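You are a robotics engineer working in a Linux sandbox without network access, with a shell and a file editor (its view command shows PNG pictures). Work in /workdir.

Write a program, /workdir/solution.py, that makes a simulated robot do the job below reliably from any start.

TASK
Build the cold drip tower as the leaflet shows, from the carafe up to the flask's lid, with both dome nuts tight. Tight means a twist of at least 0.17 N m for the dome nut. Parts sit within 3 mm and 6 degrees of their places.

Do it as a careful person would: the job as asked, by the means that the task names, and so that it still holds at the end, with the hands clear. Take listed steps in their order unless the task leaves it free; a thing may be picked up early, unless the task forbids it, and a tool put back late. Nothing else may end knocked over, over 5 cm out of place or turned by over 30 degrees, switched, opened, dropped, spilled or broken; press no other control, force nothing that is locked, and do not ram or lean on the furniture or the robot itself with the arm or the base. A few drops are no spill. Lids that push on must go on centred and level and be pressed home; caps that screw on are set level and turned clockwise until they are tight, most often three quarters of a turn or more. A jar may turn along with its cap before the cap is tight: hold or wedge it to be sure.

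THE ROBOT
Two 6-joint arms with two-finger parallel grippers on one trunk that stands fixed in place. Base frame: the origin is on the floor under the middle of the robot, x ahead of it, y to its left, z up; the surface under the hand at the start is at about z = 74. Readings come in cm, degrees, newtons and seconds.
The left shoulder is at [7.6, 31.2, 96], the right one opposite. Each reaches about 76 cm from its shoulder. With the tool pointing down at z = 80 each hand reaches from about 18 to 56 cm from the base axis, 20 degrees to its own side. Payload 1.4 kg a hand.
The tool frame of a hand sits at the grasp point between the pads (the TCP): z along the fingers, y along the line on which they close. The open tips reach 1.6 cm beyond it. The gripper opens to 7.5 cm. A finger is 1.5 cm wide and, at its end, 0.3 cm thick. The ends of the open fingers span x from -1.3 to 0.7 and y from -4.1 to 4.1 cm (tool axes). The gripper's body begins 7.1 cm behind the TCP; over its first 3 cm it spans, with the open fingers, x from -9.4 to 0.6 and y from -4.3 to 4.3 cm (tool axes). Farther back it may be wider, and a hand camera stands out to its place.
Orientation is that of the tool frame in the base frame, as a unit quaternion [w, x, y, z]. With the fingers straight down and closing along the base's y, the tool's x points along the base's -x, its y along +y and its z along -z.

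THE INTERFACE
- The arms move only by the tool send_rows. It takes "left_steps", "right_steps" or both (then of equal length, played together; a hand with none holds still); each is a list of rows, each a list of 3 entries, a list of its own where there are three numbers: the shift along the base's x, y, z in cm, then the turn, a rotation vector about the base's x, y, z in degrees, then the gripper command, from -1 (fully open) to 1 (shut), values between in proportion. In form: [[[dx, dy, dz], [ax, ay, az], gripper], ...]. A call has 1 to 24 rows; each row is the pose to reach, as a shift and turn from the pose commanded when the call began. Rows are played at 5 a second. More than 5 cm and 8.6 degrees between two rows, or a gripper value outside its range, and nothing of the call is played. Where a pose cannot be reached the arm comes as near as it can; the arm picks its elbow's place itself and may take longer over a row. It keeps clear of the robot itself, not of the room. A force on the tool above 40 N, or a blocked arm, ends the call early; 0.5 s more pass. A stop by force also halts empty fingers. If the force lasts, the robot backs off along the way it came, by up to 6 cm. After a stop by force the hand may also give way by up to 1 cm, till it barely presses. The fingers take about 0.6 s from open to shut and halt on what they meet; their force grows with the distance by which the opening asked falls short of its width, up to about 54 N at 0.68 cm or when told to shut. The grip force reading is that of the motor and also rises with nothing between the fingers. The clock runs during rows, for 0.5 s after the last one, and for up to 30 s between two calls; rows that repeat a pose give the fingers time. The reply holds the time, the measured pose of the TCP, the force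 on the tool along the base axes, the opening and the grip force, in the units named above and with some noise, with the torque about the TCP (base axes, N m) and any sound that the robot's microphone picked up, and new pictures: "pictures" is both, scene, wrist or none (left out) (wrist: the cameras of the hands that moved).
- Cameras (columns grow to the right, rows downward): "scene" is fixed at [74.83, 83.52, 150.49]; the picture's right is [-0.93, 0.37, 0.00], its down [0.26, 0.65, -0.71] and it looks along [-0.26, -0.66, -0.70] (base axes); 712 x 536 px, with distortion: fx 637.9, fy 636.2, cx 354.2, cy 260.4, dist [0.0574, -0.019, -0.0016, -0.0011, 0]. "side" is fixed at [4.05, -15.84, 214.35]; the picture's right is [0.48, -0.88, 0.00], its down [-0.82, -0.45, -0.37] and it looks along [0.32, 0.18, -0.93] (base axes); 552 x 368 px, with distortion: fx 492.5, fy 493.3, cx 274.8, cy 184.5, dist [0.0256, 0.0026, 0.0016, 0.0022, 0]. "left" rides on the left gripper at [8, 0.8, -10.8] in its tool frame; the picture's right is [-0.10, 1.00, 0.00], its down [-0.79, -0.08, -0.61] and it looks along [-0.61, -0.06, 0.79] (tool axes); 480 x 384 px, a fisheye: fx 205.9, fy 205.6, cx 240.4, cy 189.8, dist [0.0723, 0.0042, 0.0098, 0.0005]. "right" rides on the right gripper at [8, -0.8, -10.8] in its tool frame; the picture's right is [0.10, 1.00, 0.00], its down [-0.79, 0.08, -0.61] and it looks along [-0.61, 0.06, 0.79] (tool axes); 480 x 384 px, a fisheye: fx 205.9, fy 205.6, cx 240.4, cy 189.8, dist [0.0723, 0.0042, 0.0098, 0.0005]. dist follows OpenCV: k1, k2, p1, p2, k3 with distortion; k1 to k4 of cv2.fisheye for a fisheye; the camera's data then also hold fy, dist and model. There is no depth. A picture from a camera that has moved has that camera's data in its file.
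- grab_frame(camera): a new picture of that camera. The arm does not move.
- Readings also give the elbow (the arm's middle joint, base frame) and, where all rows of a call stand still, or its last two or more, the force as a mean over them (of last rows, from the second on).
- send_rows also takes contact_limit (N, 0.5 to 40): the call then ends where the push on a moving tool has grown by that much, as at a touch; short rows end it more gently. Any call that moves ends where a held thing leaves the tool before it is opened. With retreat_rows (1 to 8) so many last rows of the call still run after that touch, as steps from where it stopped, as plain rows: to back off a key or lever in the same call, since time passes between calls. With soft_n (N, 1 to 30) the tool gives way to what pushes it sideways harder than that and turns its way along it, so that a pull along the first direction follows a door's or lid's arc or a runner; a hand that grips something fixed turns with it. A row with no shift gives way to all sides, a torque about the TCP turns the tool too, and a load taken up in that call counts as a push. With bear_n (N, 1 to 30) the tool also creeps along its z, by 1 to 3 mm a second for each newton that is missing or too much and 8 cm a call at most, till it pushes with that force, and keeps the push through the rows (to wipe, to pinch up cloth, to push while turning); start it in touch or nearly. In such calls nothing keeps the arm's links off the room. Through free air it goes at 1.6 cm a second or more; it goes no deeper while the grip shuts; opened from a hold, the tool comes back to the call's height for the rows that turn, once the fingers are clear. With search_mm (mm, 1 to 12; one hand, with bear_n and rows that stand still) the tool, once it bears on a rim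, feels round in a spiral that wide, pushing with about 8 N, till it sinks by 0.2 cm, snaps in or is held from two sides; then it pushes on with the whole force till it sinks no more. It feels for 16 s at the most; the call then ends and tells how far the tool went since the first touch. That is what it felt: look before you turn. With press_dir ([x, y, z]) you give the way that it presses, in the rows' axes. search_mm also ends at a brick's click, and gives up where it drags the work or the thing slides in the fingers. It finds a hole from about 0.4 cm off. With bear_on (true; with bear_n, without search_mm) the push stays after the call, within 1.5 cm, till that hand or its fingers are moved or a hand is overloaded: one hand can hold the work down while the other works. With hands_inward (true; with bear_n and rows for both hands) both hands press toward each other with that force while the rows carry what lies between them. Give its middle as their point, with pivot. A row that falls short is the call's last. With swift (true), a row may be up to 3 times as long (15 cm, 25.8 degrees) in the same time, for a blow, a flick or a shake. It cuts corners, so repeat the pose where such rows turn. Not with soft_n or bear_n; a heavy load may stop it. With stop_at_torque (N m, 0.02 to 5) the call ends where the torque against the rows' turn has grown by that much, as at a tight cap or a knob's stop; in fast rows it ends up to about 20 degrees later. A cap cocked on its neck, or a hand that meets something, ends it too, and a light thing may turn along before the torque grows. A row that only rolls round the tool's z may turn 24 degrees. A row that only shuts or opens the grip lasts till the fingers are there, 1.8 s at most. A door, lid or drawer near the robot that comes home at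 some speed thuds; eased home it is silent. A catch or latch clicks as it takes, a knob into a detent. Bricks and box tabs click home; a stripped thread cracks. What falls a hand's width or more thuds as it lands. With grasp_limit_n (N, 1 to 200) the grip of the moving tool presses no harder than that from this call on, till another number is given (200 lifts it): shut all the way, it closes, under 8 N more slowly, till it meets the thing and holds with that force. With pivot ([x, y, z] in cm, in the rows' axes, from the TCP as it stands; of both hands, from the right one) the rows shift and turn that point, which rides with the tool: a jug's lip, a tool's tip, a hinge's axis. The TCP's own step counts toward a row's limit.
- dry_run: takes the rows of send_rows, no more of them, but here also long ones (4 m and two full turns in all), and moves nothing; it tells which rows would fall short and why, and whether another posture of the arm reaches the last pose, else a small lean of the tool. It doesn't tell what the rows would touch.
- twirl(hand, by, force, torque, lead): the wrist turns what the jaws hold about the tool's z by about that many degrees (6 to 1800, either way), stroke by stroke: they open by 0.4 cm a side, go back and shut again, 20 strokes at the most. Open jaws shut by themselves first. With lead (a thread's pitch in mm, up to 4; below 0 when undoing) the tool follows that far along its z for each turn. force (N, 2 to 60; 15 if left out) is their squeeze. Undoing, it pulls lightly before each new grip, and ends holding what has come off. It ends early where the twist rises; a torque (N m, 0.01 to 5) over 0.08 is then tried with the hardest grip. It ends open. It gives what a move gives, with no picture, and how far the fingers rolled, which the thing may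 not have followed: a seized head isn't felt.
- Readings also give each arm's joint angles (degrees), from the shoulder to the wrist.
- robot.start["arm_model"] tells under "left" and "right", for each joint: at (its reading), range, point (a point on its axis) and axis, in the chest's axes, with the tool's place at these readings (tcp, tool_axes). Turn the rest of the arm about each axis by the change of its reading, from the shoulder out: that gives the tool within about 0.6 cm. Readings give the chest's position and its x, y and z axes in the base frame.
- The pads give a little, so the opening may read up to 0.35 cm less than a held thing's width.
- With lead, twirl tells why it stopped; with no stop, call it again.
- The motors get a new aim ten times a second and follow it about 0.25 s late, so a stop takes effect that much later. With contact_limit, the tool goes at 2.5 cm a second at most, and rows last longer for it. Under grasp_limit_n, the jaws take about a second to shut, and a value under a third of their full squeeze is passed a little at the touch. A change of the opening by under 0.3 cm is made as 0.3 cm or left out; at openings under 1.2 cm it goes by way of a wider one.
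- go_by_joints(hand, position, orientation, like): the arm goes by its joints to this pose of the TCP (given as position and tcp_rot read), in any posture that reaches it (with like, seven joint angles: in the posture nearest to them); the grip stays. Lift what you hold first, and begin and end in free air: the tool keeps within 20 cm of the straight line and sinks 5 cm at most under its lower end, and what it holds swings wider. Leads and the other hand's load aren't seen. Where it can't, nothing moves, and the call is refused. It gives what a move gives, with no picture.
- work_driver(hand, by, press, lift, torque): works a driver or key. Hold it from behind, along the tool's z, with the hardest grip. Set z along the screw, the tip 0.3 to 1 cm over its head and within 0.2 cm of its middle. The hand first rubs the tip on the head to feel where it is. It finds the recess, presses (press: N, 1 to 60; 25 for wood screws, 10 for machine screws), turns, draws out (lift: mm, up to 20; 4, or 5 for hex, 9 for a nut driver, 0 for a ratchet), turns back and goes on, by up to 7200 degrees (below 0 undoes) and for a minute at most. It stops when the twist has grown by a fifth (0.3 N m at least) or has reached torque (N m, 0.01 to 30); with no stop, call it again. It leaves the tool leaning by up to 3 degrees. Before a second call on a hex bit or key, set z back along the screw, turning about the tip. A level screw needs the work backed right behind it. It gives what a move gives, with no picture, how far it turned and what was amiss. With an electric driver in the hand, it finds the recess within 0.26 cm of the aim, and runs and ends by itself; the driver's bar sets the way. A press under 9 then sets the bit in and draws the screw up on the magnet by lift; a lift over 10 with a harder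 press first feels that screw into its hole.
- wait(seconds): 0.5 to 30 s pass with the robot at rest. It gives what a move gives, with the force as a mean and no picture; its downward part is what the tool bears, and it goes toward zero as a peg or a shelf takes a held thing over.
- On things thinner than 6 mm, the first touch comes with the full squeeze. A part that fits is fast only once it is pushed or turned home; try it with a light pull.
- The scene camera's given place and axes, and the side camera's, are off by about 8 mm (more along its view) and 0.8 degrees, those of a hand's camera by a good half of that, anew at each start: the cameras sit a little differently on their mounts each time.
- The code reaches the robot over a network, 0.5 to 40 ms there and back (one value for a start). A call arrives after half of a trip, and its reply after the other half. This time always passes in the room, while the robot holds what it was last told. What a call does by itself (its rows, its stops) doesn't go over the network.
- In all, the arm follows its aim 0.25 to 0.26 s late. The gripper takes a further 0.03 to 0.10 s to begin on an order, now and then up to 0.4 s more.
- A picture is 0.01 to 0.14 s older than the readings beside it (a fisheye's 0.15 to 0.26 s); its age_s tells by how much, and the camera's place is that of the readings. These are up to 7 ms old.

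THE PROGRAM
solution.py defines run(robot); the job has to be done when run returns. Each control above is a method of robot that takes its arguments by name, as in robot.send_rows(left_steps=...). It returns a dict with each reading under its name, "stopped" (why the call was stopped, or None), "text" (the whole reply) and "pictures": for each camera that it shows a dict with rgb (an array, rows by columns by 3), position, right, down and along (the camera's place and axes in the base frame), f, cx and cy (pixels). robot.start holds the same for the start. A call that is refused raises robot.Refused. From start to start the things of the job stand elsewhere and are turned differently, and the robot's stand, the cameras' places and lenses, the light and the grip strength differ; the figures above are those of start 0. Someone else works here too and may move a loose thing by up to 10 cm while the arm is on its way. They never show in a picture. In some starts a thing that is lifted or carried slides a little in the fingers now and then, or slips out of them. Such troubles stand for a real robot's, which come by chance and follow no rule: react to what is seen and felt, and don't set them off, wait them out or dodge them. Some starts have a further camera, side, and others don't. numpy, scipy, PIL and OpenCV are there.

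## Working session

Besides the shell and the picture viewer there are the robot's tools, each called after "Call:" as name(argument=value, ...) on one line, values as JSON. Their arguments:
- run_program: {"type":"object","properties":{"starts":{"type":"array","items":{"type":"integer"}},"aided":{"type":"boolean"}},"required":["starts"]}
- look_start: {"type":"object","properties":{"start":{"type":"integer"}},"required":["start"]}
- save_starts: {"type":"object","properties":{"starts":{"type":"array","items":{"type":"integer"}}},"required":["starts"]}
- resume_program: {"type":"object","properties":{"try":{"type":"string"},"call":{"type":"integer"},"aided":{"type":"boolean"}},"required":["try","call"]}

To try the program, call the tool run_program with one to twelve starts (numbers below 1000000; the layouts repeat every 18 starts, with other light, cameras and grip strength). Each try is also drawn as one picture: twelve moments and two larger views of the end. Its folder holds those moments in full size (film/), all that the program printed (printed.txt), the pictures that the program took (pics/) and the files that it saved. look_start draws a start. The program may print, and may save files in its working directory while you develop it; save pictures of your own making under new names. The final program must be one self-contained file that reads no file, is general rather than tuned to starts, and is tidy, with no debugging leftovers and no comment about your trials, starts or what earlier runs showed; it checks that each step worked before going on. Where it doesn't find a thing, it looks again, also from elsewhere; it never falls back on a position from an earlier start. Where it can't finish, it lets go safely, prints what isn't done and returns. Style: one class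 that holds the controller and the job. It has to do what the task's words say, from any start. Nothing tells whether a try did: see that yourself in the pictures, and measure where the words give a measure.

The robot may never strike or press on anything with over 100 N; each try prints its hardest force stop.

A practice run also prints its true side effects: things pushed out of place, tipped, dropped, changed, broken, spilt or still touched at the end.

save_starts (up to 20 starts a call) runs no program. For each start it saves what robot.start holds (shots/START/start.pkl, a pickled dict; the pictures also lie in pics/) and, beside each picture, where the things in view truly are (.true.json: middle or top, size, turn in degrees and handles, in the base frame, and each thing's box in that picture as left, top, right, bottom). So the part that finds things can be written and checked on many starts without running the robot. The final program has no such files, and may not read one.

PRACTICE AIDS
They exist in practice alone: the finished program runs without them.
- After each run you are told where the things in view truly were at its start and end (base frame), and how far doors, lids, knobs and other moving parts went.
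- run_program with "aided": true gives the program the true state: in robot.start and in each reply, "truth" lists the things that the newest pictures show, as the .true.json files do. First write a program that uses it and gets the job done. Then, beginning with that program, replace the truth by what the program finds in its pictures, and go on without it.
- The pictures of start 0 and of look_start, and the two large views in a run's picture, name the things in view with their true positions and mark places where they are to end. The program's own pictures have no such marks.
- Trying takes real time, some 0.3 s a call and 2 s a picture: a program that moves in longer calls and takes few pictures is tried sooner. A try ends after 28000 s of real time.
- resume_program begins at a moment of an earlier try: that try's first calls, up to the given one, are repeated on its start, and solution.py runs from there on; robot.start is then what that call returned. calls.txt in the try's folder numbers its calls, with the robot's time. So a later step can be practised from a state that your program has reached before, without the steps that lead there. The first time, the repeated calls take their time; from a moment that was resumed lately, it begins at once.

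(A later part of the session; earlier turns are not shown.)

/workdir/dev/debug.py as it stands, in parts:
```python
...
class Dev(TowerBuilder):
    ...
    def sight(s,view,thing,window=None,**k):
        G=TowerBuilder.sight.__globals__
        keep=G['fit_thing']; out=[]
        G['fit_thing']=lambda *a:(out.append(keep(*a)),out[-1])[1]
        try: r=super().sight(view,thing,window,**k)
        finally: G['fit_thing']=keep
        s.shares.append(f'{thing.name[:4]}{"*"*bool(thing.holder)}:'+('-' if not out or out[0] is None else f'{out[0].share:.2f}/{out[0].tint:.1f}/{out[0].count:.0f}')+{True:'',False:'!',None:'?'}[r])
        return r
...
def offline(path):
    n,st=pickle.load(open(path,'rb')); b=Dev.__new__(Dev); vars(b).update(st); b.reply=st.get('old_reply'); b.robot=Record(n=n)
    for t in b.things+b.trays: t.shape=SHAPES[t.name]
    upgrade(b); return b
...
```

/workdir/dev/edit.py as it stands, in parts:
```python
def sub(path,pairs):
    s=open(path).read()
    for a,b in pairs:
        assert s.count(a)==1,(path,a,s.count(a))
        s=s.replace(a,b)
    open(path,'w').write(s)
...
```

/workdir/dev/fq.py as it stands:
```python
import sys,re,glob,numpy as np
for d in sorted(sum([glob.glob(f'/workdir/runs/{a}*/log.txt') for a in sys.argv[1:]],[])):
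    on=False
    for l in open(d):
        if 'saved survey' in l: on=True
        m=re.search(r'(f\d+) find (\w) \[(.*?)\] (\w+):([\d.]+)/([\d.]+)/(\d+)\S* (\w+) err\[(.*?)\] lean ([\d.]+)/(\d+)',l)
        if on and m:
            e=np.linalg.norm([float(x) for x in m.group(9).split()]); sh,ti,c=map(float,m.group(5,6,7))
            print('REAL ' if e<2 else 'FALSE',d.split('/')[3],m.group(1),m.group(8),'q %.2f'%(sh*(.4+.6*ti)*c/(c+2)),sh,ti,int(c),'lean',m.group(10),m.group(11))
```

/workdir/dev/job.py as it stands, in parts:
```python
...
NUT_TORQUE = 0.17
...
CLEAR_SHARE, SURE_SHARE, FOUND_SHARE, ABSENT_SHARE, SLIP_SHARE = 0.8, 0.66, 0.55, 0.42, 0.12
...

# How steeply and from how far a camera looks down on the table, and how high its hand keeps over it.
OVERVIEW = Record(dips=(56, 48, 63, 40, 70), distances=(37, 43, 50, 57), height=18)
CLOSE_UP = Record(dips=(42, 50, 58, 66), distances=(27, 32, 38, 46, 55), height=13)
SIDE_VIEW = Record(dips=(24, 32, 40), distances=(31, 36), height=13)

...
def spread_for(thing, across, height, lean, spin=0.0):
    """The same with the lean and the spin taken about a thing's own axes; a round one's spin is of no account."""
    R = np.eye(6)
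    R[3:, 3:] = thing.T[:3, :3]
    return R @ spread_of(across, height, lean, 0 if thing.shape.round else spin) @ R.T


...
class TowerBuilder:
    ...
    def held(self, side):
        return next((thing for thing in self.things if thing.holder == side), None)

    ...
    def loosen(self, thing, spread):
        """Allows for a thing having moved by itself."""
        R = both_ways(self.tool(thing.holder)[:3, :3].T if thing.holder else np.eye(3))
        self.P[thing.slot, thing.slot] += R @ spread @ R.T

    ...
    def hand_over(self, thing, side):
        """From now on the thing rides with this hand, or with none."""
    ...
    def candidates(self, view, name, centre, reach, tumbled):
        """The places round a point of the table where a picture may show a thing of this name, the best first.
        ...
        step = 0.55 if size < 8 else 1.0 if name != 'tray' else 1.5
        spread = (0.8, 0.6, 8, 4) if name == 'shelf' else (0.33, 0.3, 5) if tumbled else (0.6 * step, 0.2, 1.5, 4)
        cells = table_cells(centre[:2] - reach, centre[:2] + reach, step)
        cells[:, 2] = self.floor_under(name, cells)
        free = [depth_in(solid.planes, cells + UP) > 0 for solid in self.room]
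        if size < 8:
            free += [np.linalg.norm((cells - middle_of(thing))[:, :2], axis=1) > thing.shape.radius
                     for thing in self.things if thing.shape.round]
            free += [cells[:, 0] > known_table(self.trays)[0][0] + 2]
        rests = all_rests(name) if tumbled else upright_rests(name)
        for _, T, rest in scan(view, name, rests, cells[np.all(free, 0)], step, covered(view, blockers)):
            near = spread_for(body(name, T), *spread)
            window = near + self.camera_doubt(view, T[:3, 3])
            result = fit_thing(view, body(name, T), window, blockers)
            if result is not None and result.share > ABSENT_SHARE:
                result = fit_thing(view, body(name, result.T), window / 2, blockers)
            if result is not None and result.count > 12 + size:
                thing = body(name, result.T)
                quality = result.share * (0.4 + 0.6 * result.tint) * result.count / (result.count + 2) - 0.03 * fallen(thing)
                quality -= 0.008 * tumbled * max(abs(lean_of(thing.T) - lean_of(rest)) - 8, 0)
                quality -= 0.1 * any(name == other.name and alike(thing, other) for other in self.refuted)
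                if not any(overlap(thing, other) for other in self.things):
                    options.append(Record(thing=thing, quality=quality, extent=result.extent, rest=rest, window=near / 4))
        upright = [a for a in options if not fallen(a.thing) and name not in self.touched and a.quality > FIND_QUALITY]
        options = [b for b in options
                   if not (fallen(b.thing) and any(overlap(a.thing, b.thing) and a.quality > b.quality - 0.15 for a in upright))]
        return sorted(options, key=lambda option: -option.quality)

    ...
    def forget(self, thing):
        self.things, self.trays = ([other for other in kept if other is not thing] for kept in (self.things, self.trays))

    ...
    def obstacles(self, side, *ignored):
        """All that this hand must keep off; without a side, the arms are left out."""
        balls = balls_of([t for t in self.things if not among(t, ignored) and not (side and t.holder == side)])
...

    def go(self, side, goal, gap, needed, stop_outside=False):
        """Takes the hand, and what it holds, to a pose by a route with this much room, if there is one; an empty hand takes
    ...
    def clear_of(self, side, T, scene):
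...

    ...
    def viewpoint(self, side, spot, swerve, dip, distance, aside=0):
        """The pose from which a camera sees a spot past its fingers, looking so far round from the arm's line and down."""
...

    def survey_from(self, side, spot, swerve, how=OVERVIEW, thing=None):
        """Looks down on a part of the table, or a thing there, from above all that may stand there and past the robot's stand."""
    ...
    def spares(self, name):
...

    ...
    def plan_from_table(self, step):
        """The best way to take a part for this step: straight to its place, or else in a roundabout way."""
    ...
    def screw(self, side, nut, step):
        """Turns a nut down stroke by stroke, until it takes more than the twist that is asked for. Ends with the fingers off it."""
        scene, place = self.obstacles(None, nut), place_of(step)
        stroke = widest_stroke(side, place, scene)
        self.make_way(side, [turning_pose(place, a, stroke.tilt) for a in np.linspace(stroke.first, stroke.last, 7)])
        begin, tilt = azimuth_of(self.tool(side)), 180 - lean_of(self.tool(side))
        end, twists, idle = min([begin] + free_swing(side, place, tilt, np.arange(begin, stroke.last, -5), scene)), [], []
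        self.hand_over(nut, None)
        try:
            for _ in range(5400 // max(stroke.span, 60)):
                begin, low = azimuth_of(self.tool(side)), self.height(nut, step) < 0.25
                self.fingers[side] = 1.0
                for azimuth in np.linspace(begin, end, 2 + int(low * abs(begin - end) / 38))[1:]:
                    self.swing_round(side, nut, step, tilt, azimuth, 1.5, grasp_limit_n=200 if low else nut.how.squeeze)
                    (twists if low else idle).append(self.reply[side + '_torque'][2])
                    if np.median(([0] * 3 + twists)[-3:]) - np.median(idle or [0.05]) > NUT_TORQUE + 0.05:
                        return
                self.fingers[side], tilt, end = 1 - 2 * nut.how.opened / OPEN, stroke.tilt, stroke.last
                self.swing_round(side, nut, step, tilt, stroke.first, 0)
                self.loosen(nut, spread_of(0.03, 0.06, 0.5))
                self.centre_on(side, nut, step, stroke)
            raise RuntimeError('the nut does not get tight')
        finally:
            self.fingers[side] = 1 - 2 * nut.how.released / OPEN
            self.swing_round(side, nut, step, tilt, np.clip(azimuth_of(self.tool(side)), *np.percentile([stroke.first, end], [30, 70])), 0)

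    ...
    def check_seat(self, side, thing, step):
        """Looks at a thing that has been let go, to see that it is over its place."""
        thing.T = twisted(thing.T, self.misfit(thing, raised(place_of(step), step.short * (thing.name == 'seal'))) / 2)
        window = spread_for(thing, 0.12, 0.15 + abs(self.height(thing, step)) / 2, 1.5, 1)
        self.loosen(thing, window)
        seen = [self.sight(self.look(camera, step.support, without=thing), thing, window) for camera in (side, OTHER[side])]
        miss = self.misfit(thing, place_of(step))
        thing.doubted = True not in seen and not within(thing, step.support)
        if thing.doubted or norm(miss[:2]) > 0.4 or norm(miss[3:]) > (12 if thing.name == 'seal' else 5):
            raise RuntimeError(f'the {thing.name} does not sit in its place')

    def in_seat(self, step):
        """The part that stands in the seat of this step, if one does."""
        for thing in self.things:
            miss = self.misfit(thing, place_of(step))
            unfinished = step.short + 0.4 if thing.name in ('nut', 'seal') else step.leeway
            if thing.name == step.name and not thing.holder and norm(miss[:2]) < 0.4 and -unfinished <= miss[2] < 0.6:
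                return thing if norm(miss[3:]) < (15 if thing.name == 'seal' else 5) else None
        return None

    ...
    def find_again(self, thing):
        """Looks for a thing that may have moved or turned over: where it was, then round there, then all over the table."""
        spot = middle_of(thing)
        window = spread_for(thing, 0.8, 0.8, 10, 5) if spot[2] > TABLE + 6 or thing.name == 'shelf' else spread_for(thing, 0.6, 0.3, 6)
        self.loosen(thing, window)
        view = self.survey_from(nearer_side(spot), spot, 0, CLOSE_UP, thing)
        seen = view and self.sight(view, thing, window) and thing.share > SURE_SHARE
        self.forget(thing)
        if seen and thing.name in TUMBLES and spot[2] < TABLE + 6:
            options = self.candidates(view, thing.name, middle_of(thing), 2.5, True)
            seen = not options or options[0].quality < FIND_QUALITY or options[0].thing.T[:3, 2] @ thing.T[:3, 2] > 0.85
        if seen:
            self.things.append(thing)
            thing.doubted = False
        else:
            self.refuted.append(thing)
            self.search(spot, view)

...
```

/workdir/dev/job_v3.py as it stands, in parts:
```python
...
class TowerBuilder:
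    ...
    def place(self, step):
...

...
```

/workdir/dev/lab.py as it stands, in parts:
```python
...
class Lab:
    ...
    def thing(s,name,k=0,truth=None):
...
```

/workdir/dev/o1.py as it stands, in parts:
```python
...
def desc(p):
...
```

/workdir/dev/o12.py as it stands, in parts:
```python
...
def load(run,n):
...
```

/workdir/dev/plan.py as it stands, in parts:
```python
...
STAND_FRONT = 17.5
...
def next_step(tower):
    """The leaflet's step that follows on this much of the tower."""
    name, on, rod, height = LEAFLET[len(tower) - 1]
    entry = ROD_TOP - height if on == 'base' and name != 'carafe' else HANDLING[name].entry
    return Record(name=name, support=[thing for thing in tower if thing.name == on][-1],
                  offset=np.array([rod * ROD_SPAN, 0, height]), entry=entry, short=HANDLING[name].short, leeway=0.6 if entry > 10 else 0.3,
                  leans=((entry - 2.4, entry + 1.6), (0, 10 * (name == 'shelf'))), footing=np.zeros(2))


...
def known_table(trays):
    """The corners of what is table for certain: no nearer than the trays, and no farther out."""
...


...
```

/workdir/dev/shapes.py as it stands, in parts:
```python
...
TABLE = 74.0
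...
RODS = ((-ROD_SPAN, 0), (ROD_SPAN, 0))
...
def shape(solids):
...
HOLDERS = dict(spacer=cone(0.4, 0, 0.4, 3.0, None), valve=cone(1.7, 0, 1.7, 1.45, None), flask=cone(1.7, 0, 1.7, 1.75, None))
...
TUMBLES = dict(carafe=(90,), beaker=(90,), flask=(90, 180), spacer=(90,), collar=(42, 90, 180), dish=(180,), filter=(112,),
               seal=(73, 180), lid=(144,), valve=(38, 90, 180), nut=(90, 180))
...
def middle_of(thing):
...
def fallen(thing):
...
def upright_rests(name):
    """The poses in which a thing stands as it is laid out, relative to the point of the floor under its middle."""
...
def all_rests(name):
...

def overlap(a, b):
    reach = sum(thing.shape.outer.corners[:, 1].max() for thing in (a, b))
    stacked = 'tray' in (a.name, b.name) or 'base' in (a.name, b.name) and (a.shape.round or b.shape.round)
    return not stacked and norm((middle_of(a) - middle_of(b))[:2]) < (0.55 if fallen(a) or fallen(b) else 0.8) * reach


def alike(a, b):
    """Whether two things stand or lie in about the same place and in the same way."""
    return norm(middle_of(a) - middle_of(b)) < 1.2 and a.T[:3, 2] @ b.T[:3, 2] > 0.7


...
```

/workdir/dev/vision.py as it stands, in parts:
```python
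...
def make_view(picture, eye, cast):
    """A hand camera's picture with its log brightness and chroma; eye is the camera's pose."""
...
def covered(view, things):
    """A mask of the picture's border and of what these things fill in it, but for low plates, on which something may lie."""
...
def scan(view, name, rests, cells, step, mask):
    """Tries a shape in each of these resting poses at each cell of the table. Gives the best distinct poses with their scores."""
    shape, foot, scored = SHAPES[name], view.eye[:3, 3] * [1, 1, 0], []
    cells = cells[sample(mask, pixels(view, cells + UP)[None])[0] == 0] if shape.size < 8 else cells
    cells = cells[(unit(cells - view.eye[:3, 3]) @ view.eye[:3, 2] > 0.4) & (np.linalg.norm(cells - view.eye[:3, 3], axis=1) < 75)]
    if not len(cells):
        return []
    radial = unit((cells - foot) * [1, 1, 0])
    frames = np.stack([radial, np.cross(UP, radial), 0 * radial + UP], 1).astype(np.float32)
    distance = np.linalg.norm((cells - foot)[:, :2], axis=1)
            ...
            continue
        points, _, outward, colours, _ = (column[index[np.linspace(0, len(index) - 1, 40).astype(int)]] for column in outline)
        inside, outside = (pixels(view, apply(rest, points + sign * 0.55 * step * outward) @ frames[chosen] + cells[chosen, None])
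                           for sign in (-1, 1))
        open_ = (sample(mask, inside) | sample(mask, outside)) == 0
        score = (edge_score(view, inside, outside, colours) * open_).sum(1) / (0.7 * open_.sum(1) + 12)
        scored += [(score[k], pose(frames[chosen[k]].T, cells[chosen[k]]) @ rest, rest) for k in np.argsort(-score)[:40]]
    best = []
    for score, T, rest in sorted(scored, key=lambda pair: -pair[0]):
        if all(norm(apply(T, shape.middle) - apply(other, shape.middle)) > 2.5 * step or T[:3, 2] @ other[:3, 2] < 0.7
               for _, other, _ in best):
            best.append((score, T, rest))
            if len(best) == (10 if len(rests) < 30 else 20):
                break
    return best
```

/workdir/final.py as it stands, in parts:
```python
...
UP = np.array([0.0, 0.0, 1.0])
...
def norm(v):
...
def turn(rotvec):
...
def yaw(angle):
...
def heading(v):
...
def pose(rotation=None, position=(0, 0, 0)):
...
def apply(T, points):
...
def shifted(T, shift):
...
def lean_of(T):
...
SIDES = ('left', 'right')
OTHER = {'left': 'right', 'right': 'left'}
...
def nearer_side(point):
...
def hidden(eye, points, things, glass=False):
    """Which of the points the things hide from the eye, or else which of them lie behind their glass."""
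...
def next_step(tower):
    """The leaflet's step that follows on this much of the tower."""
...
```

```bash
cd /workdir; python3 dev/fq.py 051 055 059 063 | sort -k1,1 -k4,4 -k6,6n | awk '{printf "%s %s %s %s q%s t%s n%s L%d/%s | ",substr($1,1,1),substr($2,1,3) substr($2,10),$3,$4,$6,$8,$9,$11,$12} NR%4==0{print ""}' | cut -c1-220; echo; sed -n 60,125p dev/shapes.py | cut -c1-200; grep -n "^HOLDERS" -A5 dev/shapes.py | cut -c1-200
```

```text
F 059137 f270 nut q0.52 t0.8 n17 L89/0 | F 059137 f297 nut q0.53 t0.6 n39 L90/0 | F 063210 f283 nut q0.54 t0.5 n37 L90/0 | F 059137 f236 nut q0.55 t0.8 n42 L0/0 | 
F 059137 f244 nut q0.58 t0.8 n40 L91/0 | F 059137 f278 nut q0.58 t0.8 n36 L90/0 | F 059137 f260 nut q0.59 t0.8 n38 L0/0 | F 059137 f252 nut q0.60 t0.9 n37 L90/0 | 
F 059137 f286 nut q0.63 t0.9 n39 L90/0 | F 063210 f275 nut q0.66 t0.9 n25 L91/0 | F 063205 f131 spacer q0.58 t0.7 n51 L6/0 | F 063205 f121 spacer q0.63 t0.6 n22 L89/0 | 
F 063205 f125 spacer q0.64 t0.5 n23 L95/0 | F 063205 f128 spacer q0.64 t0.5 n23 L95/0 | F 063205 f122 spacer q0.68 t0.6 n26 L84/0 | F 05555 f173 spacer q0.75 t0.8 n59 L9/0 | 
F 05145 f287 valve q0.56 t0.8 n44 L0/90 | F 05145 f312 valve q0.56 t0.8 n44 L0/90 | R 05579 f11 base q0.69 t0.8 n196 L0/0 | R 05564 f11 base q0.70 t0.8 n205 L0/0 | 
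R 05153 f11 base q0.74 t0.9 n201 L0/0 | R 05554 f11 base q0.75 t0.9 n201 L0/0 | R 05567 f11 base q0.75 t0.9 n206 L0/0 | R 05142 f11 base q0.76 t0.8 n209 L0/0 | 
R 05555 f11 base q0.79 t0.8 n230 L0/0 | R 05566 f11 base q0.79 t0.9 n223 L0/0 | R 05144 f11 base q0.80 t0.9 n201 L0/0 | R 05149 f11 base q0.80 t0.9 n200 L0/0 | 
R 05139 f11 base q0.81 t0.9 n204 L0/0 | R 05145 f11 base q0.82 t0.9 n224 L0/0 | R 05161 f11 base q0.82 t0.9 n203 L0/0 | R 05138 f12 base q0.83 t0.9 n224 L0/0 | 
R 05147 f11 base q0.83 t0.9 n227 L0/0 | R 05556 f12 base q0.88 t0.9 n228 L0/0 | R 05559 f11 base q0.89 t0.9 n224 L0/0 | R 063212 f68 beaker q0.61 t0.6 n121 L0/0 | 
R 059123 f71 beaker q0.63 t0.8 n48 L92/90 | R 05569 f79 beaker q0.76 t0.8 n110 L0/0 | R 05569 f11 carafe q0.62 t0.8 n54 L89/90 | R 05145 f115 dish q0.60 t0.9 n64 L7/16 | 
R 05570 f47 filter q0.95 t1.0 n58 L0/0 | R 05150 f53 flask q0.67 t0.7 n63 L0/0 | R 05150 f41 flask q0.68 t0.7 n63 L0/0 | R 05150 f65 flask q0.68 t0.7 n63 L0/0 | 
R 05150 f77 flask q0.68 t0.7 n63 L0/0 | R 05150 f27 flask q0.69 t0.7 n74 L0/0 | R 05150 f80 flask q0.69 t0.7 n63 L0/0 | R 05150 f18 flask q0.70 t0.7 n63 L0/0 | 
R 05150 f28 flask q0.70 t0.7 n63 L0/0 | R 05150 f31 flask q0.70 t0.7 n63 L0/0 | R 05150 f44 flask q0.70 t0.7 n63 L0/0 | R 05150 f68 flask q0.70 t0.7 n63 L0/0 | 
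R 05150 f24 flask q0.71 t0.7 n74 L0/0 | R 05150 f37 flask q0.71 t0.7 n74 L0/0 | R 05150 f40 flask q0.71 t0.7 n74 L0/0 | R 05150 f56 flask q0.71 t0.7 n63 L0/0 | 
R 05150 f76 flask q0.71 t0.7 n76 L0/0 | R 05150 f14 flask q0.72 t0.7 n74 L0/0 | R 05150 f49 flask q0.72 t0.7 n76 L0/0 | R 05150 f64 flask q0.72 t0.7 n74 L0/0 | 
R 05150 f73 flask q0.72 t0.7 n74 L0/0 | R 05150 f52 flask q0.73 t0.7 n74 L0/0 | R 05150 f61 flask q0.73 t0.7 n74 L0/0 | R 05150 f45 flask q0.80 t0.8 n70 L0/0 | 
R 05150 f22 flask q0.86 t0.9 n73 L0/0 | R 05150 f35 flask q0.87 t0.9 n74 L0/0 | R 05150 f57 flask q0.87 t0.9 n66 L0/0 | R 05150 f60 flask q0.87 t0.9 n72 L0/0 | 
R 05150 f69 flask q0.87 t0.9 n66 L0/0 | R 05150 f72 flask q0.87 t0.9 n74 L0/0 | R 05150 f84 flask q0.87 t0.9 n74 L0/0 | R 05150 f81 flask q0.88 t0.9 n67 L0/0 | 
R 05150 f32 flask q0.89 t0.9 n72 L0/0 | R 05150 f48 flask q0.90 t0.9 n74 L0/0 | R 059129 f110 lid q0.61 t0.8 n85 L2/0 | R 05554 f408 lid q0.76 t0.9 n83 L3/0 | 
R 05554 f409 lid q0.89 t0.9 n80 L167/0 | R 05138 f318 nut q0.75 t0.9 n38 L0/180 | R 05556 f208 nut q0.80 t0.9 n44 L88/0 | R 05579 f240 nut q0.82 t0.9 n30 L95/0 | 
R 05579 f243 nut q0.82 t1.0 n30 L94/0 | R 05579 f239 nut q0.84 t1.0 n30 L1/0 | R 05579 f242 nut q0.84 t0.9 n25 L89/0 | R 05579 f238 nut q0.86 t0.9 n31 L91/0 | 
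R 05556 f209 nut q0.88 t1.0 n48 L2/0 | R 063202 f185 nut q0.90 t0.9 n46 L1/0 | R 05579 f241 nut q0.91 t1.0 n29 L2/0 | R 059135 f241 nut q0.92 t1.0 n48 L5/0 | 
R 063214 f237 nut q0.92 t1.0 n34 L1/0 | R 05579 f244 nut q0.93 t1.0 n26 L1/0 | R 05554 f251 nut q0.96 t1.0 n48 L1/0 | R 059123 f250 nut q0.96 t1.0 n52 L1/0 | 
R 05149 f63 shelf q0.91 t1.0 n135 L5/2 | R 05145 f325 valve q0.57 t0.9 n53 L0/90 | R 05145 f318 valve q0.60 t0.9 n56 L0/90 | R 05145 f331 valve q0.60 t0.9 n53 L0/90 | 
R 05145 f293 valve q0.61 t1.0 n56 L0/90 | R 05152 f247 valve q0.76 t0.9 n53 L0/44 | R 059137 f230 valve q0.86 t1.0 n34 L177/0 | R 059137 f234 valve q0.87 t0.9 n55 L2/0 | 
R 059137 f232 valve q0.91 t1.0 n43 L176/0 | 

    lines = [(high[i - 1], high[i], True) for i in range(len(outline))] + [(a, b, False) for a, b in zip(low, high)]
    lines += [(low[i - 1], low[i], False) for i in range(len(outline)) if not shadowed]
    return hull(np.vstack([low, high]), colour, lines, opaque, spacing)


def solid_balls(solid):
    """Balls (x, y, z, radius) that stand for a solid when clearances are measured."""
    if solid.kind == 'hull':
        low, high = solid.corners.min(0), solid.corners.max(0)
        axes = [np.linspace(a, b, 2 + int((b - a) / (1.2 * solid.spacing))) for a, b in zip(low, high)]
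        points = np.array(list(itertools.product(*axes)))
        depth = (points @ solid.planes[:, :3].T + solid.planes[:, 3]).max(1)
        points = np.vstack([solid.corners, points[np.abs(depth) < 0.5]])
        return np.c_[points, np.full(len(points), 0.05)]
    balls = []
    for t in np.linspace(0, 1, 2 + int((solid.z1 - solid.z0) / 0.9)):
        r, z = solid.r0 + t * (solid.r1 - solid.r0), solid.z0 + t * (solid.z1 - solid.z0)
        if r < 0.85:
            balls.append([*solid.at, z, r])
        else:
            balls += [[*(solid.at + r * toward(a)[:2]), z, 0.05] for a in np.linspace(0, 360, int(6 * r) + 2)[1:]]
    return np.array(balls)


def shape(solids):
    for solid in solids:
        solid.skin = solid_balls(solid)[:, :3] if solid.kind == 'hull' else np.array([
            [*(solid.at + r * toward(a)[:2]), z] for r, z in ((solid.r0, solid.z0), (solid.r1, solid.z1)) for a in range(0, 360, 20)])
    balls = np.vstack([solid_balls(solid) for solid in solids])
    low, high = (balls[:, :3] - balls[:, 3:] * [1, 1, 0]).min(0), (balls[:, :3] + balls[:, 3:] * [1, 1, 0]).max(0)
    is_round = all(s.kind != 'hull' for s in solids)
    outer = slab(high[0], high[1], high[0] - 0.01 if is_round else 0, low[2], high[2], None)
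    return Record(solids=solids, balls=balls, middle=(low + high) / 2, size=norm(high - low) / 2, radius=high[0],
                  height=high[2], round=is_round, outer=outer)


SHAPES = dict(
    base=shape([slab(11, 6.5, 0, 0.3, BASE_TOP, 'walnut', spacing=2, shadowed=True), bore(3.0, BASE_TOP, 'walnut')] + [
        solid for at in RODS for solid in (cone(0.77, BASE_TOP, 0.77, SLEEVE_TOP, 'brass', at, spacing=2),
                                           cone(0.38, SLEEVE_TOP, 0.38, ROD_TOP - 0.25, 'steel', at, spacing=2),
                                           cone(0.38, ROD_TOP - 0.25, 0.2, ROD_TOP, 'steel', at, spacing=2))]),
    shelf=shape([slab(9.5, 2.89, 1.17, 0, 1.2, 'walnut'), bore(2.1, 1.2, 'walnut')] + [bore(0.5, 1.2, 'walnut', at) for at in RODS]),
    tray=shape([slab(13.5, 15.1, 1.3, 0, TRAY_RIM, 'tray', opaque=False, spacing=3, shadowed=True)]),
    carafe=shape(lathe('glass', (2.92, 0), (2.92, 5.7), (2.11, 7.55)) + [band(2.13, 7.55, 8.56, 'brown')]),
    beaker=shape(lathe('glass', (1.9, 0), (1.9, 1.2), (2.8, 1.2), (2.8, 6.18)) + [band(2.82, 6.18, 7.19, 'maroon')]),
    flask=shape(lathe('glass', (1.13, 0), (1.13, 1.85), (2.89, 2.75), (2.89, 8.51)) + [band(2.91, 8.51, 9.5, 'blue')]),
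    collar=shape(lathe('bright', (1.55, 0), (1.55, 0.87), (2.5, 0.87), (2.5, 2.18)) + [bore(2.19, 2.18, 'bright')]),
    dish=shape(lathe('white', (2.3, 0), (2.3, 0.65), (2.9, 0.65), (2.9, 1.7)) + [bore(2.13, 1.7, 'white')]),
    filter=shape(lathe('white', (2.37, 0), (2.37, 0.57), (0.3, 0.57), (0.3, 3.2), (0.69, 3.2), (0.69, 4.52), (0.54, 4.68))),
    seal=shape(lathe('red', (1.76, 0), (1.76, 1.46), (2.21, 1.46), (2.21, 2.25)) + [bore(1.21, 2.25, 'red')]),
    lid=shape(lathe('beech', (2.45, 0), (2.45, 0.65), (2.94, 0.65), (2.94, 1.34), (2.83, 1.5), (0.78, 1.5), (0.78, 2.88), (0.58, 3.08))),
    valve=shape(lathe('brass', (0.1, 0), (0.72, 1.45), (1.97, 1.45), (1.97, 2.17), (2.48, 2.17), (2.48, 4)) + [bore(1.84, 4, 'brass')]),
    nut=shape(lathe('brass', (1.2, 0), (1.2, 1.15), (1.04, 1.72), (0.85, 2.02), (0.33, 2.37))),
    spacer=shape(lathe('brass', (0.79, 0), (0.79, 10.5))))

# The pegs and cups on the trays that keep some parts upright.
HOLDERS = dict(spacer=cone(0.4, 0, 0.4, 3.0, None), valve=cone(1.7, 0, 1.7, 1.45, None), flask=cone(1.7, 0, 1.7, 1.75, None))

# The tilts at which a part may come to lie when it falls.
TUMBLES = dict(carafe=(90,), beaker=(90,), flask=(90, 180), spacer=(90,), collar=(42, 90, 180), dish=(180,), filter=(112,),
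               seal=(73, 180), lid=(144,), valve=(38, 90, 180), nut=(90, 180))


@lru_cache(maxsize=None)
def hand_shape(side, gap):
    """The gripper and its camera in the tool's frame."""
116:HOLDERS = dict(spacer=cone(0.4, 0, 0.4, 3.0, None), valve=cone(1.7, 0, 1.7, 1.45, None), flask=cone(1.7, 0, 1.7, 1.75, None))
117-
118-# The tilts at which a part may come to lie when it falls.
119-TUMBLES = dict(carafe=(90,), beaker=(90,), flask=(90, 180), spacer=(90,), collar=(42, 90, 180), dish=(180,), filter=(112,),
120-               seal=(73, 180), lid=(144,), valve=(38, 90, 180), nut=(90, 180))
121-
```

```bash
cd /workdir/dev; cp job.py job_063.py; cp plan.py plan_063.py; cp shapes.py shapes_063.py; cat edit.py; cat > /tmp/a.py <<'E'
import sys,glob; sys.path.insert(0,'/workdir/dev')
from debug import *
def poses(b,side,spot,how,thing):
    scene, others = b.obstacles(None), [o for o in b.things if o is not thing]
    ways = list(itertools.product((0, 15, -15, 30, -30), how.dips, how.distances))
    for w in sorted(ways, key=lambda w: hidden(apply(b.viewpoint(side, spot, *w), b.mount[side][:3, 3]), spot[None], others)[0]):
        T=b.viewpoint(side, spot, *w)
        if T[2, 3] > TABLE + how.height and (T @ b.mount[side])[0, 3] > STAND_FRONT - 2.5 and b.clear_of(side, T, scene):
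            return ('H' if hidden(apply(T, b.mount[side][:3, 3]), spot[None], others)[0] else '')+'%d/%d/%d'%w
    return '-'
HIGH=Record(dips=(36,26,16,46),distances=(26,31,36),height=13)
for f in sorted(glob.glob('/workdir/runs/063*/state_15.pkl'))[:5]:
    b=offline(f); print(f)
    for how,n in ((CLOSE_UP,'close'),(HIGH,'high')):
        print('  ',n,' '.join(t.name[:3]+':'+','.join(poses(b,s,middle_of(t),how,t) for s in SIDES) for t in b.tower[2:] if t.name not in('filter','dish')))
E
timeout 550 python3 /tmp/a.py
```

```text
def sub(path,pairs):
    s=open(path).read()
    for a,b in pairs:
        assert s.count(a)==1,(path,a,s.count(a))
        s=s.replace(a,b)
    open(path,'w').write(s)
def swap(path,start,end,new):
    s=open(path).read(); assert s.count(start)==1,(start,s.count(start)); i=s.index(start); j=s.index(end,i+1)
    open(path,'w').write(s[:i]+new+s[j:])
/workdir/runs/063_start1010/state_15.pkl
   close col:-30/42/38,15/42/38 she:H0/42/32,H0/42/32 bea:H0/42/32,H0/42/32 spa:H0/42/38,H0/42/38 spa:H0/42/27,H0/42/27 she:H0/42/27,H0/42/27 nut:-,- nut:0/42/27,0/42/27 val:H0/42/27,H0/42/27 sea:H0/42/27,- fla:-,- lid:-,-
   high col:0/26/31,0/36/36 she:-15/16/26,0/16/26 bea:H0/36/31,H0/36/31 spa:H0/36/36,H0/36/36 spa:H0/36/26,H0/36/26 she:H0/36/26,H0/36/26 nut:0/36/31,0/36/31 nut:0/36/26,0/36/26 val:H0/36/26,H0/36/26 sea:H0/36/26,H0/36/26 fla:0/36/26,0/36/26 lid:0/26/26,0/26/26
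/workdir/runs/063_start200/state_15.pkl
   close col:-15/42/38,30/42/32 she:H0/42/32,H0/42/32 bea:H0/42/32,H0/42/32 spa:H0/42/38,H0/42/38 spa:H0/42/27,H0/42/27 she:H0/42/27,H0/42/27 nut:-,- nut:0/42/27,0/42/27 val:H0/42/27,H0/42/27 sea:H0/42/27,- fla:-,- lid:-,-
   high col:0/36/31,0/26/31 she:0/16/26,0/16/31 bea:H0/36/31,H0/36/31 spa:H0/36/36,H0/36/36 spa:H0/36/26,H0/36/26 she:H0/36/26,H0/36/26 nut:0/36/31,0/26/31 nut:0/36/26,0/36/26 val:H0/36/26,H0/36/26 sea:H0/36/26,H0/36/26 fla:0/36/26,0/26/26 lid:0/26/26,0/26/26
/workdir/runs/063_start201/state_15.pkl
   close col:0/42/38,-15/42/38 she:H0/42/32,H0/42/32 bea:H0/42/32,H0/42/32 spa:H0/42/27,- spa:H0/42/32,H0/42/27 she:H0/42/27,- nut:0/42/27,- nut:-,0/42/27 val:-,- sea:-,- fla:-,- lid:-,-
   high col:0/36/31,0/36/36 she:0/16/26,0/16/31 bea:H0/36/31,H0/36/31 spa:H0/36/26,H0/36/36 spa:H0/36/31,H0/36/26 she:H0/36/26,H0/36/26 nut:0/36/26,0/26/31 nut:0/26/26,0/36/26 val:H0/36/26,H0/36/26 sea:H0/36/26,H0/36/26 fla:0/26/26,0/26/26 lid:0/16/26,0/16/26
/workdir/runs/063_start202/state_15.pkl
   close col:-15/42/38,30/42/32 she:H0/42/32,H0/42/32 bea:H0/42/32,H0/42/32 spa:H0/42/38,- spa:H0/42/27,H0/42/27 she:H0/42/27,H0/42/27 nut:H-15/42/27,- nut:0/42/27,0/42/27 val:H0/42/27,H0/42/27 sea:H0/42/27,- fla:-,- lid:-,-
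   high col:0/36/31,0/26/31 she:15/16/26,0/16/26 bea:H0/36/31,H0/36/31 spa:H0/36/31,H0/36/36 spa:H0/36/26,H0/36/26 she:H0/36/26,H0/36/26 nut:H0/36/31,H0/26/31 nut:0/36/26,0/36/26 val:H0/36/26,H0/36/26 sea:H0/36/26,H0/36/26 fla:0/36/26,0/26/26 lid:0/26/26,0/26/26
/workdir/runs/063_start203/state_15.pkl
   close col:-30/42/38,15/42/32 she:H0/42/32,H0/42/32 bea:H0/42/32,H0/42/32 spa:H0/42/38,H0/42/38 spa:H0/42/27,H0/42/27 she:H0/42/27,H0/42/27 nut:-,- nut:0/42/27,0/42/27 val:H0/42/27,H0/42/27 sea:H0/42/27,- fla:-,- lid:-,-
   high col:0/26/31,0/36/31 she:-15/26/31,0/16/26 bea:H0/36/31,H0/36/31 spa:H0/36/36,H0/36/36 spa:H0/36/26,H0/36/26 she:H0/36/26,H0/36/26 nut:0/36/31,0/26/31 nut:0/36/26,0/36/26 val:H0/36/26,H0/36/26 sea:H0/36/26,H0/36/26 fla:0/36/26,0/26/26 lid:0/26/26,0/26/26
```

```bash
cd /workdir/dev; cat > /tmp/e.py <<'E'
import sys; sys.path.insert(0,'/workdir/dev')
from edit import *
sub('/workdir/dev/plan.py',[
("""                  leans=((entry - 2.4, entry + 1.6), (0, 10 * (name == 'shelf'))), footing=np.zeros(2))""",
"""                  slack=0.7 if rod else 0.4, skew=14 if name in ('nut', 'seal') else 5,
                  leans=((entry - 2.4, entry + 1.6), (0, 10 * (name == 'shelf'))), footing=np.zeros(2))"""),
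])
sub('/workdir/dev/shapes.py',[
("""def overlap(a, b):""",
'''def perches(peg):
    """The poses in which a spacer that falls back may jam on the tip of the peg at this place."""
    return [peg @ pose(yaw(angle) @ turn([0, lean, 0]), HOLDERS['spacer'].z1 * UP) @ pose(None, -16 / lean * UP)
            for lean in (12, 22, 32) for angle in range(0, 360, 720 // lean)]


def overlap(a, b):'''),
("""    return norm(middle_of(a) - middle_of(b)) < 1.2 and a.T[:3, 2] @ b.T[:3, 2] > 0.7""",
"""    along = a.T[:3, 2] @ b.T[:3, 2]
    return norm(middle_of(a) - middle_of(b)) < 1.2 and (abs(along) if a.name == 'spacer' else along) > 0.7"""),
])
sub('/workdir/dev/job.py',[
("""# How steeply and from how far a camera looks down on the table, and how high its hand keeps over it.""",
"""# How steeply and from how far a camera looks down on a spot, and how high its hand keeps over the table."""),
("""SIDE_VIEW = Record(""","""TOWER_VIEW = Record(dips=(36, 26, 16, 46), distances=(26, 31, 36), height=13)
SIDE_VIEW = Record("""),
("""        A part that no hand has touched counts as upright unless a fallen one fits the place far better.\"\"\"""",
"""        A part that no hand has touched counts as upright unless a fallen one fits the place far better. Stray brass parts
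        have to fit better than others, since the edges of the wood mimic them.\"\"\""""),
("""            free += [cells[:, 0] > known_table(self.trays)[0][0] + 2]
        rests = all_rests(name) if tumbled else upright_rests(name)
        for _, T, rest in scan(view, name, rests, cells[np.all(free, 0)], step, covered(view, blockers)):
""","""            free += [np.linalg.norm(cells[:, :2] - apply(self.tower[0].T, [*rod, 0])[:2], axis=1) > 1.6 for rod in RODS]
            free += [cells[:, 0] > known_table(self.trays)[0][0] + 2]
        rests = all_rests(name) if tumbled else upright_rests(name)
        starts = scan(view, name, rests, cells[np.all(free, 0)], step, covered(view, blockers))
        pegs = [home for kind, home in self.holders if kind == name == 'spacer' and norm((home[:3, 3] - centre)[:2]) < reach]
        for T, rest in starts + [(T, shifted(T, -peg[:3, 3])) for peg in pegs for T in perches(peg)]:
"""),
("""                quality -= 0.008 * tumbled * max(abs(lean_of(thing.T) - lean_of(rest)) - 8, 0)
""","""                quality -= tumbled * (0.008 * max(abs(lean_of(thing.T) - lean_of(rest)) - 8, 0) + 0.08 * (name in ('nut', 'spacer')))
"""),
("""                for azimuth in np.linspace(begin, end, 2 + int(low * abs(begin - end) / 38))[1:]:
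""","""                for azimuth in [*np.arange(begin - self.random.uniform(12, 38), end + 8 if low else begin, -38), end]:
"""),
("""                    if np.median(([0] * 3 + twists)[-3:]) - np.median(idle or [0.05]) > NUT_TORQUE + 0.05:
""","""                    if sorted([0, 0] + twists)[-2] - np.median(idle or [0.05]) > NUT_TORQUE + 0.05:
"""),
("""        \"\"\"Turns a nut down stroke by stroke, until it takes more than the twist that is asked for. Ends with the fingers off it.\"\"\"
""","""        \"\"\"Turns a nut down stroke by stroke, until it has twice taken more than the twist that is asked for, and lets it go.

        On a tight nut the fingers slip from ridge to ridge of the knurl, so the twist is read at uneven stops.\"\"\"
"""),
("""        if thing.doubted or norm(miss[:2]) > 0.4 or norm(miss[3:]) > (12 if thing.name == 'seal' else 5):""",
"""        if thing.doubted or norm(miss[:2]) > step.slack or norm(miss[3:]) > step.skew:"""),
("""            if thing.name == step.name and not thing.holder and norm(miss[:2]) < 0.4 and -unfinished <= miss[2] < 0.6:
                return thing if norm(miss[3:]) < (15 if thing.name == 'seal' else 5) else None
""","""            if thing.name == step.name and not thing.holder and norm(miss[:2]) < step.slack and -unfinished <= miss[2] < 0.6:
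                return thing if norm(miss[3:]) < step.skew else None
"""),
("""        spot = middle_of(thing)
        window = spread_for(thing, 0.8, 0.8, 10, 5) if spot[2] > TABLE + 6 or thing.name == 'shelf' else spread_for(thing, 0.6, 0.3, 6)
        self.loosen(thing, window)
        view = self.survey_from(nearer_side(spot), spot, 0, CLOSE_UP, thing)
        seen = view and self.sight(view, thing, window) and thing.share > SURE_SHARE
        self.forget(thing)
        if seen and thing.name in TUMBLES and spot[2] < TABLE + 6:
""","""        spot, side = middle_of(thing), nearer_side(thing.T[:3, 3])
        high = thing.T[2, 3] > TABLE + 6
        window = spread_for(thing, 0.8, 0.8, 10, 5) if high or thing.name == 'shelf' else spread_for(thing, 0.6, 0.3, 6)
        for side, swerve in ((side, 0), (OTHER[side], 0), (side, 35))[:3 if high else 1]:
            self.loosen(thing, window)
            view = self.survey_from(side, spot, swerve, TOWER_VIEW if high else CLOSE_UP, thing)
            seen = view and self.sight(view, thing, window) and thing.share > SURE_SHARE
            if seen:
                break
        self.forget(thing)
        if seen and thing.name in TUMBLES and not high:
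"""),
])
sub('/workdir/dev/vision.py',[
("Gives the best distinct poses with their scores.","Gives the best distinct poses, each with its rest."),
("""    for score, T, rest in sorted(scored, key=lambda pair: -pair[0]):""","""    for _, T, rest in sorted(scored, key=lambda entry: -entry[0]):"""),
("""               for _, other, _ in best):
            best.append((score, T, rest))""","""               for other, _ in best):
            best.append((T, rest))"""),
])
E
python3 /tmp/e.py; grep -n "scan(" job.py vision.py plan.py; grep -n "^RODS" shapes.py
cat > /tmp/a.py <<'E'
import sys,glob; sys.path.insert(0,'/workdir/dev')
from debug import *
b=offline('/workdir/runs/063_start205/state_t1.pkl')
sp=b.held('right'); b.hand_over(sp,None); b.forget(sp)
for k in (119,120,121,122,123,124,127,130):
    r=pickle.load(open(f'/workdir/runs/063_start205/f{k}.pkl','rb'))
    b.reply=r['read']
    view=make_view(r['pic'],r['eye'],r['cast']); view.side=r['cam']
    t=time.time()
    o=b.candidates(view,'spacer',np.array([48.9,-33,74.4]) if k<124 else np.array([45,20,74.]),28,True)
    print(k,'%.1fs'%(time.time()-t),[(round(x.quality,2),middle_of(x.thing).round(1).tolist(),round(lean_of(x.thing.T))) for x in o[:4]])
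E
python3 /tmp/a.py
```

```text
job.py:343:        starts = scan(view, name, rests, cells[np.all(free, 0)], step, covered(view, blockers))
vision.py:309:def scan(view, name, rests, cells, step, mask):
18:RODS = ((-ROD_SPAN, 0), (ROD_SPAN, 0))
119 2.6s [(np.float64(0.79), [48.7, -13.8, 81.3], 22), (np.float64(0.75), [48.6, -13.9, 81.3], 23), (np.float64(0.52), [46.5, -32.7, 81.1], 32), (np.float64(0.5), [46.5, -32.7, 81.1], 32)]
120 2.3s [(np.float64(0.77), [46.6, -32.7, 81.5], 36), (np.float64(0.74), [46.7, -32.6, 81.5], 38), (np.float64(0.73), [46.8, -32.7, 81.4], 37), (np.float64(0.7), [46.6, -32.5, 81.6], 37)]
121 2.6s [(np.float64(0.78), [46.6, -32.8, 81.2], 32), (np.float64(0.77), [46.7, -32.9, 81.1], 32), (np.float64(0.77), [46.6, -32.8, 81.2], 32), (np.float64(0.77), [46.4, -32.7, 81.3], 32)]
122 2.1s [(np.float64(0.68), [48.4, -13.3, 81.4], 25), (np.float64(0.68), [48.4, -13.3, 81.5], 26), (np.float64(0.67), [45.4, -31.0, 79.9], 55), (np.float64(0.6), [51.0, -12.6, 81.6], 16)]
123 2.4s [(np.float64(0.74), [46.3, -32.7, 81.2], 32), (np.float64(0.74), [46.2, -32.7, 81.3], 32), (np.float64(0.72), [46.4, -32.8, 81.1], 32), (np.float64(0.72), [46.4, -32.8, 81.1], 32)]
124 1.4s [(np.float64(0.51), [44.6, 12.1, 81.3], 9), (np.float64(0.47), [43.2, 13.3, 75.4], 86), (np.float64(0.44), [46.3, 13.3, 75.4], 86), (np.float64(0.27), [44.5, 12.2, 79.5], 16)]
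127 1.4s [(np.float64(0.54), [45.0, 11.4, 81.4], 4), (np.float64(0.47), [46.3, 13.3, 75.3], 87), (np.float64(0.44), [42.5, 13.3, 75.4], 86), (np.float64(0.4), [42.5, 6.4, 77.1], 89)]
130 1.4s [(np.float64(0.53), [44.9, 11.4, 81.4], 3), (np.float64(0.51), [46.3, 13.2, 75.3], 87), (np.float64(0.3), [46.2, 8.7, 76.9], 90), (np.float64(0.26), [45.3, 10.7, 78.3], 77)]
```

```bash
cd /workdir/dev; cat > /tmp/e.py <<'E'
import sys; sys.path.insert(0,'/workdir/dev')
from edit import *
sub('/workdir/dev/shapes.py',[
("""    reach = sum(thing.shape.outer.corners[:, 1].max() for thing in (a, b))
    stacked = 'tray' in (a.name, b.name) or 'base' in (a.name, b.name) and (a.shape.round or b.shape.round)
    return not stacked and norm((middle_of(a) - middle_of(b))[:2]) < (0.55 if fallen(a) or fallen(b) else 0.8) * reach
""","""    a, b = (b, a) if a.name == 'base' else (a, b)
    if b.name == 'base' and a.shape.round:
        return any(norm((middle_of(a) - apply(b.T, [*rod, 0]))[:2]) < 1.5 for rod in RODS)
    reach = sum(thing.shape.outer.corners[:, 1].max() for thing in (a, b))
    return 'tray' not in (a.name, b.name) and norm((middle_of(a) - middle_of(b))[:2]) < (0.55 if fallen(a) or fallen(b) else 0.8) * reach
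"""),
])
sub('/workdir/dev/job.py',[
("""            free += [np.linalg.norm(cells[:, :2] - apply(self.tower[0].T, [*rod, 0])[:2], axis=1) > 1.6 for rod in RODS]
""",""),
("""        pegs = [home for kind, home in self.holders if kind == name == 'spacer' and norm((home[:3, 3] - centre)[:2]) < reach]
""","""        pegs = [home for kind, home in self.holders if kind == name == 'spacer' and norm((home[:3, 3] - centre)[:2]) < reach
                and all(norm(thing.T[:3, 3] - home[:3, 3]) > 3.5 for thing in self.spares(name))]
"""),
])
E
python3 /tmp/e.py; python3 /tmp/a.py | sed 's/np.float64//g'
cat > /tmp/b.py <<'E'
import sys,glob; sys.path.insert(0,'/workdir/dev')
from o1 import *
b=offline('/workdir/runs/063_start205/state_t1.pkl')
sp=b.held('right'); b.hand_over(sp,None)
peg=[h for n,h in b.holders if n=='spacer' and h[1,3]<-25][0]
for t in b.spares('spacer'):
    if t is not sp: b.forget(t)
step=next_step(b.tower)
for T in perches(peg)[::3]:
    sp.T=T; t=time.time(); p=b.plan_from_table(step)
    print('%.0f %.0f'%(lean_of(T),heading(T[:3,2])),desc(p),'%.1fs'%(time.time()-t))
E
timeout 500 python3 /tmp/b.py
```

```text
119 2.0s [((0.52), [46.5, -32.7, 81.1], 32), ((0.5), [46.5, -32.7, 81.1], 32), ((0.5), [46.4, -32.7, 81.2], 32), ((0.5), [46.5, -32.7, 81.1], 32)]
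120 1.7s [((0.77), [46.6, -32.7, 81.5], 36), ((0.74), [46.7, -32.6, 81.5], 38), ((0.73), [46.8, -32.7, 81.4], 37), ((0.7), [46.6, -32.5, 81.6], 37)]
121 1.8s [((0.78), [46.6, -32.8, 81.2], 32), ((0.77), [46.7, -32.9, 81.1], 32), ((0.77), [46.6, -32.8, 81.2], 32), ((0.77), [46.4, -32.7, 81.3], 32)]
122 1.4s [((0.67), [45.4, -31.0, 79.9], 55), ((0.47), [44.3, -8.3, 75.3], 89), ((0.44), [44.2, -8.3, 75.3], 88), ((0.39), [47.3, -8.0, 74.8], 94)]
123 1.7s [((0.74), [46.3, -32.7, 81.2], 32), ((0.74), [46.2, -32.7, 81.3], 32), ((0.72), [46.4, -32.8, 81.1], 32), ((0.72), [46.4, -32.8, 81.1], 32)]
124 1.4s [((0.51), [44.6, 12.1, 81.3], 9), ((0.5), [46.1, 8.8, 78.7], 73), ((0.47), [43.2, 13.3, 75.4], 86), ((0.44), [46.3, 13.3, 75.4], 86)]
127 1.4s [((0.47), [46.3, 13.3, 75.3], 87), ((0.47), [46.2, 8.9, 78.7], 73), ((0.44), [42.5, 13.3, 75.4], 86), ((0.4), [42.5, 6.4, 77.1], 89)]
130 1.4s [((0.3), [46.2, 8.7, 76.9], 90), ((0.25), [44.5, 12.1, 79.5], 17), ((0.2), [50.3, 9.4, 77.4], 88), ((0.19), [50.0, 9.7, 77.9], 84)]
12 -25 right az -3 tilt 41 depth None worst 1.08 picking 2.90  0.3s
12 154 right az -3 tilt 63 depth None worst 1.08 picking 2.91  0.3s
22 -25 right az -4 tilt 32 depth None worst 1.08 picking 2.85  0.3s
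22 71 right az -3 tilt 50 depth None worst 1.08 picking 2.61  0.4s
22 167 right az 15 tilt 72 depth None worst 1.08 picking 2.59  0.4s
22 -97 right az -7 tilt 55 depth None worst 1.08 picking 2.62  0.3s
32 -25 right az -6 tilt 29 depth 0.7 worst 1.19 picking 1.40 aside [43.5 17.5 74. ] (0,) 6.5s
32 41 right az 22 tilt 29 depth 0.7 worst 1.19 picking 1.40 aside [43.5 17.5 74. ] (0,) 6.7s
32 107 right az 74 tilt 35 depth 0.7 worst 0.97 picking 0.97 aside [43.5 17.5 74. ] (0,) 9.8s
32 173 right az -20 tilt 10 depth 0.7 worst 0.95 picking 1.22 aside [ 54.  -14.   74.4] (0,) 7.7s
32 -121 right az -73 tilt 55 depth 0.3 worst 0.60 picking 0.60 meet [ 42.78   2.54 100.32] lean 38 8.9s
32 -55 right az -36 tilt 29 depth 0.7 worst 1.19 picking 1.40 aside [43.5 17.5 74. ] (0,) 6.5s
```

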